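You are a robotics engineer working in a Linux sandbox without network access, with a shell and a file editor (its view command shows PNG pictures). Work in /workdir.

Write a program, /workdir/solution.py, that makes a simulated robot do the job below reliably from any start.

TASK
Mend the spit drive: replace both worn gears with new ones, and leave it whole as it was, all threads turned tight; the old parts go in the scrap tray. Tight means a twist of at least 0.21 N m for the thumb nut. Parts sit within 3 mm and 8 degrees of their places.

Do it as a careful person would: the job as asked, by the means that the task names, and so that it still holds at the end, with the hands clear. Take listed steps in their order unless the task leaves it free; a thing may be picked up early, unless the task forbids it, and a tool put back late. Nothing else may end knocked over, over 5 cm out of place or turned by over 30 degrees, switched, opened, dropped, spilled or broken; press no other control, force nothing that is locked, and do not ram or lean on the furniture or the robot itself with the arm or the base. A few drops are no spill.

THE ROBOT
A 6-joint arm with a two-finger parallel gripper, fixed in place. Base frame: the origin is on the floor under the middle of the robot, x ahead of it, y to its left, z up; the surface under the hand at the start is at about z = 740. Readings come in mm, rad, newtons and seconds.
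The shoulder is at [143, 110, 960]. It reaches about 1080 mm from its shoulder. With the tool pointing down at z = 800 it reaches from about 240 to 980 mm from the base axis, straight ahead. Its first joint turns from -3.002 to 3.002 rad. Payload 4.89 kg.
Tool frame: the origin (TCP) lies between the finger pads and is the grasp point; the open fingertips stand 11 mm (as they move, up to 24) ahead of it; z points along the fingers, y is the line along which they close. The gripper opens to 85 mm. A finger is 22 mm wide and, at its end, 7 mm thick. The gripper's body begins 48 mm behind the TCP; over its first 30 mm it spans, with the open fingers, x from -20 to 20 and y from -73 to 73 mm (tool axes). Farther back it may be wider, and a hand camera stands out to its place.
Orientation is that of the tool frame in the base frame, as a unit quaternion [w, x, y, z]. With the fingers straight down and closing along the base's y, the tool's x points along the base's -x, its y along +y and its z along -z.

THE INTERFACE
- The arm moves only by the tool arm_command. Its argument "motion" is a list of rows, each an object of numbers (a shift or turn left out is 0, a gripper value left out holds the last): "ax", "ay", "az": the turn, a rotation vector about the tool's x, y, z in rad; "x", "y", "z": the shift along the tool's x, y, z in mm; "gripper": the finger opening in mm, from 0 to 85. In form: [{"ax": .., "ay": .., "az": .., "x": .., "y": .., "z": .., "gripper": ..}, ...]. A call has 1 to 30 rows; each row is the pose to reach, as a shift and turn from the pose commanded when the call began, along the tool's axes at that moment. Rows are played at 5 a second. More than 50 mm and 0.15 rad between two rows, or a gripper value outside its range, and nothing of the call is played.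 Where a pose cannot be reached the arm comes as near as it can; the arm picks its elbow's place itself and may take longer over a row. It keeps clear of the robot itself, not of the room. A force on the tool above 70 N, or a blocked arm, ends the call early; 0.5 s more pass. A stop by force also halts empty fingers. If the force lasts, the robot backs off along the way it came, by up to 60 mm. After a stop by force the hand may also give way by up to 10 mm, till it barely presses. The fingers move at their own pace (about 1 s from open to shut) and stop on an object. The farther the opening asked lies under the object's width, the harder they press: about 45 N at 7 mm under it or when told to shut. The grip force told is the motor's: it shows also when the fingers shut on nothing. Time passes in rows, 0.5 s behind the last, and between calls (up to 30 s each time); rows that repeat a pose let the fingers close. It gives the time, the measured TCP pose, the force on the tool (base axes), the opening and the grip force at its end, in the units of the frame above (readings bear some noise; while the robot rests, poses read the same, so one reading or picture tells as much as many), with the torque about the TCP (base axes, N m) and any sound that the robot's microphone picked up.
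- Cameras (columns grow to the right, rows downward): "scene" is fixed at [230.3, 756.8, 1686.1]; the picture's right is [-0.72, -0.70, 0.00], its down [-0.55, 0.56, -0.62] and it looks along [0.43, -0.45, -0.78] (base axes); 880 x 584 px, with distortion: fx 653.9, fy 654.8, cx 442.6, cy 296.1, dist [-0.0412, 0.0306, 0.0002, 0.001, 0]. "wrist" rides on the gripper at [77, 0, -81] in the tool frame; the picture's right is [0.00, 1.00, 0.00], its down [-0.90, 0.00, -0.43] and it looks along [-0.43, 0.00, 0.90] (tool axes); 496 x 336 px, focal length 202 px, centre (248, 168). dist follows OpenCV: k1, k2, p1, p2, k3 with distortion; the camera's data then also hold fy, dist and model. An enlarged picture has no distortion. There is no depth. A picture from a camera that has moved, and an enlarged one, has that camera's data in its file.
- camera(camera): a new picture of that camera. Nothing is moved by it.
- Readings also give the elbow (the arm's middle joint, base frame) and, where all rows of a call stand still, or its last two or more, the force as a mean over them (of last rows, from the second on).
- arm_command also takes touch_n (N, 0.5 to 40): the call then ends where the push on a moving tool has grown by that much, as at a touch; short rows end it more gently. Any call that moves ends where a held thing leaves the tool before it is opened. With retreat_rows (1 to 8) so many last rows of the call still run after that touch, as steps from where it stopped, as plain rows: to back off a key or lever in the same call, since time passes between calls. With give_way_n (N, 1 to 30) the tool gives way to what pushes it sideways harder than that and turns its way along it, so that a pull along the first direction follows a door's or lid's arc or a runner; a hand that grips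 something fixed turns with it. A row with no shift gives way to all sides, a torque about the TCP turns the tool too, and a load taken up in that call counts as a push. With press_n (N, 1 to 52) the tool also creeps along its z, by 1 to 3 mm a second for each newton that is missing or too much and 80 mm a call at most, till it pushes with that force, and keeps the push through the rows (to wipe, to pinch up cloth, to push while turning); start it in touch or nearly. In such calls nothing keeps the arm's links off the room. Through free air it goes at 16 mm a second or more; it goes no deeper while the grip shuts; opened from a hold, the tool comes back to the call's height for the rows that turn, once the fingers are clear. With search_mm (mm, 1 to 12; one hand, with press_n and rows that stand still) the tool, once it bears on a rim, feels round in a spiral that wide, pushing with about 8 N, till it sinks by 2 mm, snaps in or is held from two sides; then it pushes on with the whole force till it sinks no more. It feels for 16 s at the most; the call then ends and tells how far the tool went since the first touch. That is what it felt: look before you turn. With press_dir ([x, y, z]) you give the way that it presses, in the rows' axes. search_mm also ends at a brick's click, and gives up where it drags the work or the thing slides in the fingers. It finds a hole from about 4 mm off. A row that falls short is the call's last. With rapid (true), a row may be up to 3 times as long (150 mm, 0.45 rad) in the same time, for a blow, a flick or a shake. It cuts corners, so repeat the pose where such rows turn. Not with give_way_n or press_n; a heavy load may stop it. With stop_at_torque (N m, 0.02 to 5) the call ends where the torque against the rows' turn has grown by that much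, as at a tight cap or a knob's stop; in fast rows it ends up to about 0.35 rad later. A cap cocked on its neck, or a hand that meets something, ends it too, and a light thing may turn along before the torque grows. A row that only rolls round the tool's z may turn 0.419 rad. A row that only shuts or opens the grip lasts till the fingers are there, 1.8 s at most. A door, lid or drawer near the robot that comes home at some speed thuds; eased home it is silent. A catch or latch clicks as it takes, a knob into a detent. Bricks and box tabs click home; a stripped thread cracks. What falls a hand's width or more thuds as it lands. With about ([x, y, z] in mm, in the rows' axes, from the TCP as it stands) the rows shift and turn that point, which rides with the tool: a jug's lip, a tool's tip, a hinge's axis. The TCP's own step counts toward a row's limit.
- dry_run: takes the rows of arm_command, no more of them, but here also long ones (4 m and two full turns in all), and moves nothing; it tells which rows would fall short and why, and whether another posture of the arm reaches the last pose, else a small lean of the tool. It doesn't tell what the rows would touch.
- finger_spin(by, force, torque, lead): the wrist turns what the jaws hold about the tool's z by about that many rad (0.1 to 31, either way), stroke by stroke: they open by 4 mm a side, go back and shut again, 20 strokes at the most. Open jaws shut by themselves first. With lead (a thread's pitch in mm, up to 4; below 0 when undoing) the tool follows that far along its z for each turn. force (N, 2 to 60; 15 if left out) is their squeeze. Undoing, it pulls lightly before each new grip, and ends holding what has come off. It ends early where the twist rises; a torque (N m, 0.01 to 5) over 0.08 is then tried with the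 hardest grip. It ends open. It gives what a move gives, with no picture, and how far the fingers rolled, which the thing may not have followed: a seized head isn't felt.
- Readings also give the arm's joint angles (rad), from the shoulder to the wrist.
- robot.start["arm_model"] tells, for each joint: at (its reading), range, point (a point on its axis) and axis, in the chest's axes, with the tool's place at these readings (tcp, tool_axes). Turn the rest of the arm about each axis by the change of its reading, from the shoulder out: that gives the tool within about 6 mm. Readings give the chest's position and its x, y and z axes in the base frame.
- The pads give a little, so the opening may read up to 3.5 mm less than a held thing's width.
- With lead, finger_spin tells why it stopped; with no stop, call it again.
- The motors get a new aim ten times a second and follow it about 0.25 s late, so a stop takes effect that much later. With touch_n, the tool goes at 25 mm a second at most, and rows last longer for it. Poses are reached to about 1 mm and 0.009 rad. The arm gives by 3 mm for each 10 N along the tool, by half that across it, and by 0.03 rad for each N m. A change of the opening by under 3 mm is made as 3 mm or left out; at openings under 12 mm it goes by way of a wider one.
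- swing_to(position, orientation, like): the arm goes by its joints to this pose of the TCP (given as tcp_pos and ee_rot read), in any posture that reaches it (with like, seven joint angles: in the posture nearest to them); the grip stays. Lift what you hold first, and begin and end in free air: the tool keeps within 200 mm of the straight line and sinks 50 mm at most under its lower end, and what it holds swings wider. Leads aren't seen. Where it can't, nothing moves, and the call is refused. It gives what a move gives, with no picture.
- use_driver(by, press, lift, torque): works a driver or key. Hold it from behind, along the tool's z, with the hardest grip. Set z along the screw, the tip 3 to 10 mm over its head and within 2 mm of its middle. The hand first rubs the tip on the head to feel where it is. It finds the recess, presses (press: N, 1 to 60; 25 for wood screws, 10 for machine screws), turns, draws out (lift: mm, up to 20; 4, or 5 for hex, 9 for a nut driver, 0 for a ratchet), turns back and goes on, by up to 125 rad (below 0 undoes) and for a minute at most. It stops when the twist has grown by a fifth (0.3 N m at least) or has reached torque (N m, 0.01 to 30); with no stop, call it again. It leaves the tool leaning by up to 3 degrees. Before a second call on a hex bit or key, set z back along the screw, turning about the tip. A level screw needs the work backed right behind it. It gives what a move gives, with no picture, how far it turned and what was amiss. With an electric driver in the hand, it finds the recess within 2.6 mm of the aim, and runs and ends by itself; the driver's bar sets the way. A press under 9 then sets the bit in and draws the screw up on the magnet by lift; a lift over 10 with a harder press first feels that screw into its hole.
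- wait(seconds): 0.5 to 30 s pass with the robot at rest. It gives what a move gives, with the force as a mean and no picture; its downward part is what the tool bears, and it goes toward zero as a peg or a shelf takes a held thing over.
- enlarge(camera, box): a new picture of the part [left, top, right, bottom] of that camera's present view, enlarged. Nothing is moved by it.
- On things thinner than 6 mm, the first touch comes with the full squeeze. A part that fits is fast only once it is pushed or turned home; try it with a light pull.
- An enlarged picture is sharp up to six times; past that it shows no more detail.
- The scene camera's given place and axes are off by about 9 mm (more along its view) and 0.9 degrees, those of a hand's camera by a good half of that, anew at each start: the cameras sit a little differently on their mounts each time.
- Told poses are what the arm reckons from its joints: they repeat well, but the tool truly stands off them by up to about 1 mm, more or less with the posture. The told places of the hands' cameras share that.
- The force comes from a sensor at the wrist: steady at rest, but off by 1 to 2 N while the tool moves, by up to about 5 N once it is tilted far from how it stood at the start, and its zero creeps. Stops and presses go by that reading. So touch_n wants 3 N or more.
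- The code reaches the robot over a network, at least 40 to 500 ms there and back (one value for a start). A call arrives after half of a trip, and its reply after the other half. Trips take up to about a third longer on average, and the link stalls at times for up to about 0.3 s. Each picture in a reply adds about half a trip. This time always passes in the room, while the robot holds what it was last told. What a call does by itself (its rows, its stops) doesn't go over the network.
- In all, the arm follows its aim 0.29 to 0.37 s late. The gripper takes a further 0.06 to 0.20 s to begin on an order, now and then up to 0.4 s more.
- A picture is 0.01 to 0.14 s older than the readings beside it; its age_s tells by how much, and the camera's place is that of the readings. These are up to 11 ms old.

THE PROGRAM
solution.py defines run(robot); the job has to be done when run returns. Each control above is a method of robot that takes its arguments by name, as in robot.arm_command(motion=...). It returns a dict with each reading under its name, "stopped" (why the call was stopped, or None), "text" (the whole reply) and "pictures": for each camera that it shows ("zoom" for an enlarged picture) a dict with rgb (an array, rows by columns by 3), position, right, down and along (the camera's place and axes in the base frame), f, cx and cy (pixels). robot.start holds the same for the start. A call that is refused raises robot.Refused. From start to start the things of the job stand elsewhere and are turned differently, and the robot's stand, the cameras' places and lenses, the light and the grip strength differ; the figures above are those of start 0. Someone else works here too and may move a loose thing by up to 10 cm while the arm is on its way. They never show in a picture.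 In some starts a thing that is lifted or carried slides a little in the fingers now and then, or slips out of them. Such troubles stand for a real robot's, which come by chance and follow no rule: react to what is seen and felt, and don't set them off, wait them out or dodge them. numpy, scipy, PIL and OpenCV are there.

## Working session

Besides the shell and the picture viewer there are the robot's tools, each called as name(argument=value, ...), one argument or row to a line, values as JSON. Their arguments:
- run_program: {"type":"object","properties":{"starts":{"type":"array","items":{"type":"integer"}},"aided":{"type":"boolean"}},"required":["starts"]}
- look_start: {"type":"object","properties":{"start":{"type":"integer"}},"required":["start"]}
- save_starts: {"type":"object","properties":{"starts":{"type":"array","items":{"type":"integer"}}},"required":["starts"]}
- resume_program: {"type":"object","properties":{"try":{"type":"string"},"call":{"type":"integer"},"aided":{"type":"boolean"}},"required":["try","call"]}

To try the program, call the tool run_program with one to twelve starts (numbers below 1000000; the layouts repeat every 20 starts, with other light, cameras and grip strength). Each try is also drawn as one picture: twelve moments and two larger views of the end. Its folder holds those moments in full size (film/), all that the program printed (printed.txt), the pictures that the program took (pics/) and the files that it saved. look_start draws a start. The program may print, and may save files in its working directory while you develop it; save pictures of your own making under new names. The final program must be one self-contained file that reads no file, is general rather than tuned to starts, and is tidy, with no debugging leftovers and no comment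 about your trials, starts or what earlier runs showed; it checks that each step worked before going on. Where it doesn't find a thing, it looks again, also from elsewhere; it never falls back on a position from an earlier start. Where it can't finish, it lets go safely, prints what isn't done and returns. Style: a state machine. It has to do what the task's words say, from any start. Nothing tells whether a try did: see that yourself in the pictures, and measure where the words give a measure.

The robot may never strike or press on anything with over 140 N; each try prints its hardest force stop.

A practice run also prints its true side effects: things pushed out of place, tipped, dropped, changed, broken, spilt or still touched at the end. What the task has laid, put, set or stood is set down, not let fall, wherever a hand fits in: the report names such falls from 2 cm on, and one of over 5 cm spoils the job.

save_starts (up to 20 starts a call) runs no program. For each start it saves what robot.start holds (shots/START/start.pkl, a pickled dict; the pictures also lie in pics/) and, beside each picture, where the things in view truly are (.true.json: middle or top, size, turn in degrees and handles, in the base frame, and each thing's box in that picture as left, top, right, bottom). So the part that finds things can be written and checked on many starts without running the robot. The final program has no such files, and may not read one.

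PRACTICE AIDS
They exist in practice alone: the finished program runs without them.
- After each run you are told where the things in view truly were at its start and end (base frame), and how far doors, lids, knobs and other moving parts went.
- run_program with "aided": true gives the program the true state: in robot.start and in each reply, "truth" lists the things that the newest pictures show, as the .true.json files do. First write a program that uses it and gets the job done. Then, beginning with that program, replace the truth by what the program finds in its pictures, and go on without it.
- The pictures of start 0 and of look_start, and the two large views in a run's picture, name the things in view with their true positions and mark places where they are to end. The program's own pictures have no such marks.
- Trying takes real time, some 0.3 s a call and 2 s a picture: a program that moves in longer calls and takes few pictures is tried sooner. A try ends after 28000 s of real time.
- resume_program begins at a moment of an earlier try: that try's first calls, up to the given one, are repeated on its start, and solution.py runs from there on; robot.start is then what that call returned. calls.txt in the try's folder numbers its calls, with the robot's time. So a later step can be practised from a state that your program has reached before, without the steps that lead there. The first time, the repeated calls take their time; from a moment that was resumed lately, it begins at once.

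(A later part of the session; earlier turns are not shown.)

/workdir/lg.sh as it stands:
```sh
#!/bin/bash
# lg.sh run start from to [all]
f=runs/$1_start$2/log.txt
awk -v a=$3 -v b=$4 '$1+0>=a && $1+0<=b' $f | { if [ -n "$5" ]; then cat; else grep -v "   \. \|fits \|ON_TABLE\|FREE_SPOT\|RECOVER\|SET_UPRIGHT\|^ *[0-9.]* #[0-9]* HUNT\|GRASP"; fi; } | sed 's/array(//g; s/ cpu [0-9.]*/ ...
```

run_program(
  starts=[60,66,68,69,70,71,72,74,75,77],
  aided=true,
)

```text
start 60: the program ran to its end; ended at 928 s after 336 calls; force stops 0; side effects: none; picture: runs/024_start60/film.png
truly, at the start (base frame, mm): spit gear middle [735.0, 405.0, 770.0], turned -90.0 degrees; spit gear middle [735.0, 321.0, 770.0], turned -90.0 degrees; spit gear middle [735.0, 237.0, 770.0], turned -90.0 degrees; idler gear middle [731.0, 739.0, 752.0], turned 133.0 degrees; idler gear middle [639.0, 560.0, 752.0], turned 139.0 degrees; crank gear middle [734.0, 195.0, 773.0], turned -75.0 degrees; drive cover middle [735.0, 300.0, 787.0], turned -90.0 degrees; thumb nut middle [735.0, 454.0, 785.0], turned -90.0 degrees; thumb nut middle [735.0, 146.0, 785.0], turned -90.0 degrees; hand crank middle [711.0, 189.0, 814.0], turned -75.0 degrees; scrap tray top [700.0, -5.0, 744.0], turned -90.0 degrees
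truly, at the end (base frame, mm): spit gear middle [735.0, 405.0, 770.0], turned -90.0 degrees; spit gear middle [735.0, 321.0, 770.0], turned -90.0 degrees; spit gear middle [735.0, 237.0, 770.0], turned -90.0 degrees; crank gear middle [735.0, 194.0, 773.0], turned -78.0 degrees; drive cover middle [735.0, 300.0, 787.0], turned -90.0 degrees; thumb nut middle [735.0, 454.0, 785.0], turned -147.0 degrees; thumb nut middle [735.0, 146.0, 785.0], turned -142.0 degrees; hand crank middle [712.0, 187.0, 814.0], turned -73.0 degrees; worn gear middle [701.0, 22.0, 756.0], turned -67.0 degrees; worn gear middle [700.0, -32.0, 756.0], turned -44.0 degrees; scrap tray top [700.0, -5.0, 744.0], turned -90.0 degrees; leaflet middle [908.0, 183.0, 873.0], turned -92.0 degrees; scrap tray middle [700.0, -5.0, 755.0], turned -90.0 degrees
351 Setback while trying to put the worn gears in the tray: injected slip of the worn gear
393 Setback while trying to put the worn gears in the tray: injected slip of the worn gear
476 Setback while trying to fit the new gears: injected slip of the new gear
927 The spit drive is mended.

start 66: the program ran to its end; ended at 966 s after 369 calls; force stops 0; side effects: none; picture: runs/024_start66/film.png
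truly, at the start (base frame, mm): spit gear middle [877.0, -163.0, 770.0], turned -135.0 degrees; spit gear middle [817.0, -222.0, 770.0], turned -135.0 degrees; spit gear middle [758.0, -281.0, 770.0], turned -135.0 degrees; idler gear middle [804.0, -51.0, 752.0], turned 32.0 degrees; idler gear middle [913.0, 40.0, 752.0], turned -109.0 degrees; crank gear middle [728.0, -311.0, 773.0], turned -120.0 degrees; drive cover middle [803.0, -237.0, 787.0], turned -135.0 degrees; thumb nut middle [911.0, -128.0, 785.0], turned -135.0 degrees; thumb nut middle [694.0, -346.0, 785.0], turned -135.0 degrees; hand crank middle [707.0, -299.0, 814.0], turned -120.0 degrees; scrap tray top [562.0, -428.0, 744.0], turned -135.0 degrees
truly, at the end (base frame, mm): spit gear middle [877.0, -163.0, 770.0], turned -135.0 degrees; spit gear middle [817.0, -222.0, 770.0], turned -135.0 degrees; spit gear middle [758.0, -282.0, 770.0], turned -135.0 degrees; crank gear middle [728.0, -311.0, 773.0], turned -123.0 degrees; drive cover middle [803.0, -238.0, 787.0], turned -135.0 degrees; thumb nut middle [911.0, -128.0, 785.0], turned 159.0 degrees; thumb nut middle [694.0, -346.0, 785.0], turned 163.0 degrees; hand crank middle [707.0, -301.0, 814.0], turned -117.0 degrees; worn gear middle [581.0, -409.0, 756.0], turned -113.0 degrees; worn gear middle [544.0, -448.0, 756.0], turned -152.0 degrees; scrap tray top [562.0, -428.0, 744.0], turned -135.0 degrees; scrap tray middle [562.0, -428.0, 755.0], turned -135.0 degrees; leaflet middle [1014.0, -283.0, 873.0], turned -128.0 degrees
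343 Setback while trying to put the worn gears in the tray: injected slip of the worn gear
464 Setback while trying to fit the new gears: injected slip of the new gear
966 The spit drive is mended.

start 68: the program ran to its end; ended at 893 s after 381 calls; force stops 0; side effects: none; picture: runs/024_start68/film.png
truly, at the start (base frame, mm): spit gear middle [685.0, 305.0, 770.0], turned -90.0 degrees; spit gear middle [685.0, 221.0, 770.0], turned -90.0 degrees; spit gear middle [685.0, 137.0, 770.0], turned -90.0 degrees; idler gear middle [678.0, 472.0, 752.0], turned -128.0 degrees; idler gear middle [529.0, 456.0, 752.0], turned -25.0 degrees; crank gear middle [684.0, 95.0, 773.0], turned -75.0 degrees; drive cover middle [685.0, 200.0, 787.0], turned -90.0 degrees; thumb nut middle [685.0, 354.0, 785.0], turned -90.0 degrees; thumb nut middle [685.0, 46.0, 785.0], turned -90.0 degrees; hand crank middle [661.0, 89.0, 814.0], turned -75.0 degrees; scrap tray top [650.0, -105.0, 744.0], turned -90.0 degrees; scrap tray middle [650.0, -105.0, 755.0], turned -90.0 degrees
truly, at the end (base frame, mm): spit gear middle [685.0, 305.0, 770.0], turned -90.0 degrees; spit gear middle [685.0, 221.0, 770.0], turned -90.0 degrees; spit gear middle [685.0, 137.0, 770.0], turned -90.0 degrees; crank gear middle [685.0, 95.0, 773.0], turned -78.0 degrees; drive cover middle [686.0, 200.0, 787.0], turned -90.0 degrees; thumb nut middle [685.0, 354.0, 785.0], turned -142.0 degrees; thumb nut middle [685.0, 46.0, 785.0], turned -139.0 degrees; hand crank middle [663.0, 88.0, 814.0], turned -74.0 degrees; worn gear middle [650.0, -78.0, 756.0], turned -68.0 degrees; worn gear middle [650.0, -132.0, 756.0], turned -136.0 degrees; scrap tray top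 [650.0, -105.0, 744.0], turned -90.0 degrees; scrap tray middle [650.0, -105.0, 755.0], turned -90.0 degrees
311 Setback while trying to put the worn gears in the tray: injected slip of the worn gear
388 Setback while trying to put the worn gears in the tray: injected slip of the worn gear
454 Setback while trying to fit the new gears: injected slip of the new gear
893 The spit drive is mended.

start 69: the program ran to its end; ended at 1712 s after 744 calls; force stops 0; side effects: none; picture: runs/024_start69/film.png
truly, at the start (base frame, mm): spit gear middle [685.0, 455.0, 770.0], turned -90.0 degrees; spit gear middle [685.0, 371.0, 770.0], turned -90.0 degrees; spit gear middle [685.0, 287.0, 770.0], turned -90.0 degrees; idler gear middle [606.0, 564.0, 752.0], turned -27.0 degrees; idler gear middle [432.0, 356.0, 752.0], turned 3.0 degrees; crank gear middle [684.0, 245.0, 773.0], turned -75.0 degrees; drive cover middle [685.0, 350.0, 787.0], turned -90.0 degrees; thumb nut middle [685.0, 504.0, 785.0], turned -90.0 degrees; thumb nut middle [685.0, 196.0, 785.0], turned -90.0 degrees; hand crank middle [661.0, 239.0, 814.0], turned -75.0 degrees; scrap tray top [650.0, 45.0, 744.0], turned -90.0 degrees; scrap tray middle [650.0, 45.0, 755.0], turned -90.0 degrees
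truly, at the end (base frame, mm): spit gear middle [685.0, 455.0, 770.0], turned -90.0 degrees; spit gear middle [685.0, 371.0, 770.0], turned -90.0 degrees; spit gear middle [685.0, 287.0, 770.0], turned -90.0 degrees; idler gear middle [610.0, 422.0, 754.0], turned -69.0 degrees; idler gear middle [432.0, 356.0, 752.0], turned 3.0 degrees; crank gear middle [685.0, 245.0, 773.0], turned -78.0 degrees; drive cover middle [495.0, 290.0, 753.0], turned -115.0 degrees; thumb nut middle [515.0, 530.0, 748.0], turned -111.0 degrees; thumb nut middle [535.0, 10.0, 748.0], turned -112.0 degrees; hand crank middle [508.0, 83.0, 762.0], turned -75.0 degrees; worn gear middle [685.0, 413.0, 760.0], turned -75.0 degrees; worn gear middle [652.0, 16.0, 756.0], turned -103.0 degrees; scrap tray top [650.0, 45.0, 744.0], turned -90.0 degrees; scrap tray middle [650.0, 45.0, 755.0], turned -90.0 degrees
322 Setback while trying to put the worn gears in the tray: injected slip of the worn gear
429 Setback while trying to fit the new gears: injected slip of the new gear
600 Setback while trying to fit the new gears: the new gear does not get to stand in view
787 Setback while trying to fit the new gears: the new gear does not get to stand in view
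969 Setback while trying to fit the new gears: the new gear does not get to stand in view
1149 Setback while trying to fit the new gears: the new gear does not get to stand in view
1334 Setback while trying to fit the new gears: the new gear does not get to stand in view
1516 Setback while trying to fit the new gears: the new gear does not get to stand in view
1708 Setback while trying to fit the new gears: the new gear does not get to stand in view
1712 Not done: could not fit the new gears. Not in its final place: crank, cover, thumb nut, thumb nut, worn gear, new gear, new gear.

start 70: the program ran to its end; ended at 1100 s after 433 calls; force stops 0; side effects: none; picture: runs/024_start70/film.png
truly, at the start (base frame, mm): spit gear middle [685.0, 455.0, 770.0], turned -90.0 degrees; spit gear middle [685.0, 371.0, 770.0], turned -90.0 degrees; spit gear middle [685.0, 287.0, 770.0], turned -90.0 degrees; idler gear middle [554.0, 465.0, 752.0], turned 109.0 degrees; idler gear middle [613.0, 607.0, 752.0], turned 157.0 degrees; crank gear middle [684.0, 245.0, 773.0], turned -75.0 degrees; drive cover middle [685.0, 350.0, 787.0], turned -90.0 degrees; thumb nut middle [685.0, 504.0, 785.0], turned -90.0 degrees; thumb nut middle [685.0, 196.0, 785.0], turned -90.0 degrees; hand crank middle [661.0, 239.0, 814.0], turned -75.0 degrees; scrap tray top [650.0, 45.0, 744.0], turned -90.0 degrees; scrap tray middle [650.0, 45.0, 755.0], turned -90.0 degrees
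truly, at the end (base frame, mm): spit gear middle [685.0, 455.0, 770.0], turned -91.0 degrees; spit gear middle [685.0, 371.0, 770.0], turned -90.0 degrees; spit gear middle [685.0, 287.0, 770.0], turned -91.0 degrees; crank gear middle [684.0, 245.0, 773.0], turned -76.0 degrees; drive cover middle [685.0, 350.0, 787.0], turned -90.0 degrees; thumb nut middle [685.0, 504.0, 785.0], turned -151.0 degrees; thumb nut middle [685.0, 196.0, 785.0], turned -140.0 degrees; hand crank middle [661.0, 238.0, 814.0], turned -74.0 degrees; worn gear middle [651.0, 72.0, 756.0], turned -68.0 degrees; worn gear middle [651.0, 17.0, 756.0], turned -12.0 degrees; scrap tray top [650.0, 45.0, 744.0], turned -90.0 degrees; scrap tray middle [650.0, 45.0, 755.0], turned -90.0 degrees
341 Setback while trying to put the worn gears in the tray: injected slip of the worn gear
457 Setback while trying to fit the new gears: injected slip of the new gear
500 Setback while trying to fit the new gears: injected slip of the new gear
579 Setback while trying to fit the new gears: the new gear is not in the fingers
1100 The spit drive is mended.

start 71: the program ran to its end; ended at 1092 s after 452 calls; force stops 0; side effects: none; picture: runs/024_start71/film.png
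truly, at the start (base frame, mm): spit gear middle [635.0, 405.0, 770.0], turned -90.0 degrees; spit gear middle [635.0, 321.0, 770.0], turned -90.0 degrees; spit gear middle [635.0, 237.0, 770.0], turned -90.0 degrees; idler gear middle [506.0, 199.0, 752.0], turned 72.0 degrees; idler gear middle [623.0, 579.0, 752.0], turned -57.0 degrees; crank gear middle [634.0, 195.0, 773.0], turned -75.0 degrees; drive cover middle [635.0, 300.0, 787.0], turned -90.0 degrees; thumb nut middle [635.0, 454.0, 785.0], turned -90.0 degrees; thumb nut middle [635.0, 146.0, 785.0], turned -90.0 degrees; hand crank middle [611.0, 189.0, 814.0], turned -75.0 degrees; scrap tray top [589.0, 66.0, 744.0], turned 155.0 degrees; scrap tray middle [589.0, 66.0, 755.0], turned 155.0 degrees
truly, at the end (base frame, mm): spit gear middle [635.0, 405.0, 770.0], turned -90.0 degrees; spit gear middle [635.0, 321.0, 770.0], turned -90.0 degrees; spit gear middle [635.0, 237.0, 770.0], turned -88.0 degrees; crank gear middle [635.0, 195.0, 773.0], turned -81.0 degrees; drive cover middle [636.0, 300.0, 787.0], turned -90.0 degrees; thumb nut middle [635.0, 454.0, 785.0], turned -146.0 degrees; thumb nut middle [635.0, 146.0, 785.0], turned -171.0 degrees; hand crank middle [612.0, 189.0, 814.0], turned -76.0 degrees; worn gear middle [565.0, 78.0, 756.0], turned -68.0 degrees; worn gear middle [617.0, 57.0, 756.0], turned 64.0 degrees; scrap tray top [589.0, 66.0, 744.0], turned 155.0 degrees; scrap tray middle [589.0, 66.0, 755.0], turned 155.0 degrees; leaflet middle [855.0, 275.0, 873.0], turned -102.0 degrees
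325 Setback while trying to put the worn gears in the tray: injected slip of the worn gear
362 Setback while trying to put the worn gears in the tray: the fingers met something on their way to the worn gear
396 Setback while trying to put the worn gears in the tray: the fingers met something on their way to the worn gear
436 Setback while trying to put the worn gears in the tray: the worn gear is not in the fingers
552 Setback while trying to fit the new gears: injected slip of the new gear
635 Setback while trying to fit the new gears: injected slip of the new gear
1092 The spit drive is mended.

start 72: the program ran to its end; ended at 1004 s after 362 calls; force stops 0; side effects: none; picture: runs/024_start72/film.png
truly, at the start (base frame, mm): spit gear middle [735.0, 455.0, 770.0], turned -90.0 degrees; spit gear middle [735.0, 371.0, 770.0], turned -90.0 degrees; spit gear middle [735.0, 287.0, 770.0], turned -90.0 degrees; idler gear middle [463.0, 641.0, 752.0], turned 76.0 degrees; idler gear middle [637.0, 607.0, 752.0], turned -66.0 degrees; crank gear middle [734.0, 245.0, 773.0], turned -75.0 degrees; drive cover middle [735.0, 350.0, 787.0], turned -90.0 degrees; thumb nut middle [735.0, 504.0, 785.0], turned -90.0 degrees; thumb nut middle [735.0, 196.0, 785.0], turned -90.0 degrees; hand crank middle [711.0, 239.0, 814.0], turned -75.0 degrees; scrap tray top [607.0, 234.0, 744.0], turned -129.0 degrees; scrap tray middle [607.0, 234.0, 755.0], turned -129.0 degrees
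truly, at the end (base frame, mm): spit gear middle [735.0, 455.0, 770.0], turned -90.0 degrees; spit gear middle [735.0, 371.0, 770.0], turned -90.0 degrees; spit gear middle [735.0, 287.0, 770.0], turned -89.0 degrees; crank gear middle [735.0, 245.0, 773.0], turned -77.0 degrees; drive cover middle [736.0, 350.0, 787.0], turned -90.0 degrees; thumb nut middle [735.0, 504.0, 785.0], turned -155.0 degrees; thumb nut middle [735.0, 196.0, 785.0], turned -138.0 degrees; hand crank middle [713.0, 238.0, 814.0], turned -73.0 degrees; worn gear middle [625.0, 255.0, 756.0], turned -67.0 degrees; worn gear middle [590.0, 214.0, 756.0], turned 135.0 degrees; scrap tray top [607.0, 234.0, 744.0], turned -129.0 degrees; scrap tray middle [607.0, 234.0, 755.0], turned -129.0 degrees
359 Setback while trying to put the worn gears in the tray: injected slip of the worn gear
471 Setback while trying to put the worn gears in the tray: injected slip of the worn gear
1003 The spit drive is mended.

start 74: the program ran to its end; ended at 654 s after 261 calls; force stops 0; side effects: none; picture: runs/024_start74/film.png
truly, at the start (base frame, mm): spit gear middle [635.0, 355.0, 770.0], turned -90.0 degrees; spit gear middle [635.0, 271.0, 770.0], turned -90.0 degrees; spit gear middle [635.0, 187.0, 770.0], turned -90.0 degrees; idler gear middle [749.0, 436.0, 752.0], turned -68.0 degrees; idler gear middle [561.0, 682.0, 752.0], turned 21.0 degrees; crank gear middle [634.0, 145.0, 773.0], turned -75.0 degrees; drive cover middle [635.0, 250.0, 787.0], turned -90.0 degrees; thumb nut middle [635.0, 404.0, 785.0], turned -90.0 degrees; thumb nut middle [635.0, 96.0, 785.0], turned -90.0 degrees; hand crank middle [611.0, 139.0, 814.0], turned -75.0 degrees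; scrap tray top [600.0, -55.0, 744.0], turned -90.0 degrees
truly, at the end (base frame, mm): spit gear middle [635.0, 355.0, 770.0], turned -90.0 degrees; spit gear middle [635.0, 271.0, 770.0], turned -90.0 degrees; spit gear middle [635.0, 187.0, 770.0], turned -90.0 degrees; idler gear middle [613.0, 236.0, 760.0], turned -117.0 degrees; idler gear middle [561.0, 682.0, 752.0], turned 21.0 degrees; crank gear middle [635.0, 145.0, 773.0], turned -77.0 degrees; drive cover middle [505.0, 251.0, 753.0], turned -90.0 degrees; thumb nut middle [564.0, 470.0, 748.0], turned -112.0 degrees; thumb nut middle [485.0, -50.0, 748.0], turned -112.0 degrees; hand crank middle [458.0, 23.0, 762.0], turned -75.0 degrees; worn gear middle [635.0, 313.0, 760.0], turned -75.0 degrees; worn gear middle [600.0, -81.0, 756.0], turned -67.0 degrees; scrap tray top [600.0, -55.0, 744.0], turned -90.0 degrees; scrap tray middle [600.0, -55.0, 755.0], turned -90.0 degrees
340 Setback while trying to fit the new gears: injected slip of the new gear
421 Setback while trying to fit the new gears: injected slip of the new gear
455 Setback while trying to fit the new gears: the fingers met something on their way to the new gear
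492 Setback while trying to fit the new gears: the fingers met something on their way to the new gear
533 Setback while trying to fit the new gears: the fingers met something on their way to the new gear
569 Setback while trying to fit the new gears: the fingers met something on their way to the new gear
606 Setback while trying to fit the new gears: the fingers met something on their way to the new gear
647 Setback while trying to fit the new gears: the fingers met something on their way to the new gear
654 Not done: could not fit the new gears. Not in its final place: crank, cover, thumb nut, thumb nut, worn gear, new gear, new gear.

start 75: the program ran to its end; ended at 1012 s after 422 calls; force stops 0; side effects: none; picture: runs/024_start75/film.png
truly, at the start (base frame, mm): spit gear middle [635.0, 355.0, 770.0], turned -90.0 degrees; spit gear middle [635.0, 271.0, 770.0], turned -90.0 degrees; spit gear middle [635.0, 187.0, 770.0], turned -90.0 degrees; idler gear middle [724.0, 570.0, 752.0], turned -176.0 degrees; idler gear middle [488.0, 365.0, 752.0], turned -109.0 degrees; crank gear middle [634.0, 145.0, 773.0], turned -75.0 degrees; drive cover middle [635.0, 250.0, 787.0], turned -90.0 degrees; thumb nut middle [635.0, 404.0, 785.0], turned -90.0 degrees; thumb nut middle [635.0, 96.0, 785.0], turned -90.0 degrees; hand crank middle [611.0, 139.0, 814.0], turned -75.0 degrees; scrap tray top [600.0, -55.0, 744.0], turned -90.0 degrees; scrap tray middle [600.0, -55.0, 755.0], turned -90.0 degrees
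truly, at the end (base frame, mm): spit gear middle [635.0, 355.0, 770.0], turned -91.0 degrees; spit gear middle [635.0, 271.0, 770.0], turned -90.0 degrees; spit gear middle [635.0, 187.0, 770.0], turned -89.0 degrees; crank gear middle [634.0, 145.0, 773.0], turned -79.0 degrees; drive cover middle [635.0, 250.0, 787.0], turned -90.0 degrees; thumb nut middle [635.0, 404.0, 785.0], turned -110.0 degrees; thumb nut middle [635.0, 96.0, 785.0], turned -141.0 degrees; hand crank middle [611.0, 138.0, 814.0], turned -74.0 degrees; worn gear middle [601.0, -28.0, 756.0], turned 11.0 degrees; worn gear middle [598.0, -83.0, 756.0], turned -67.0 degrees; scrap tray top [600.0, -55.0, 744.0], turned -90.0 degrees; scrap tray middle [600.0, -55.0, 755.0], turned -90.0 degrees
384 Setback while trying to fit the new gears: injected slip of the new gear
423 Setback while trying to put the worn gears in the tray: injected slip of the worn gear
460 Setback while trying to put the worn gears in the tray: the held part slipped out
571 Setback while trying to fit the new gears: injected slip of the new gear
658 Setback while trying to fit the new gears: the held part slipped out
1012 The spit drive is mended.

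start 77: the program ran to its end; ended at 1018 s after 447 calls; force stops 0; side effects: none; picture: runs/024_start77/film.png
truly, at the start (base frame, mm): spit gear middle [685.0, 355.0, 770.0], turned -90.0 degrees; spit gear middle [685.0, 271.0, 770.0], turned -90.0 degrees; spit gear middle [685.0, 187.0, 770.0], turned -90.0 degrees; idler gear middle [519.0, 562.0, 752.0], turned -39.0 degrees; idler gear middle [801.0, 321.0, 752.0], turned 36.0 degrees; crank gear middle [684.0, 145.0, 773.0], turned -75.0 degrees; drive cover middle [685.0, 250.0, 787.0], turned -90.0 degrees; thumb nut middle [685.0, 404.0, 785.0], turned -90.0 degrees; thumb nut middle [685.0, 96.0, 785.0], turned -90.0 degrees; hand crank middle [661.0, 139.0, 814.0], turned -75.0 degrees; scrap tray top [650.0, -55.0, 744.0], turned -90.0 degrees
truly, at the end (base frame, mm): spit gear middle [685.0, 355.0, 770.0], turned -91.0 degrees; spit gear middle [685.0, 271.0, 770.0], turned -91.0 degrees; spit gear middle [685.0, 187.0, 770.0], turned -90.0 degrees; crank gear middle [685.0, 145.0, 773.0], turned -78.0 degrees; drive cover middle [686.0, 250.0, 787.0], turned -90.0 degrees; thumb nut middle [685.0, 404.0, 785.0], turned -120.0 degrees; thumb nut middle [685.0, 96.0, 785.0], turned -137.0 degrees; hand crank middle [662.0, 137.0, 814.0], turned -72.0 degrees; worn gear middle [651.0, -27.0, 756.0], turned -68.0 degrees; worn gear middle [651.0, -82.0, 756.0], turned -18.0 degrees; scrap tray top [650.0, -55.0, 744.0], turned -90.0 degrees; scrap tray middle [650.0, -55.0, 755.0], turned -90.0 degrees
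381 Setback while trying to put the worn gears in the tray: injected slip of the worn gear
477 Setback while trying to fit the new gears: injected slip of the new gear
562 Setback while trying to fit the new gears: injected slip of the new gear
1018 The spit drive is mended.
```

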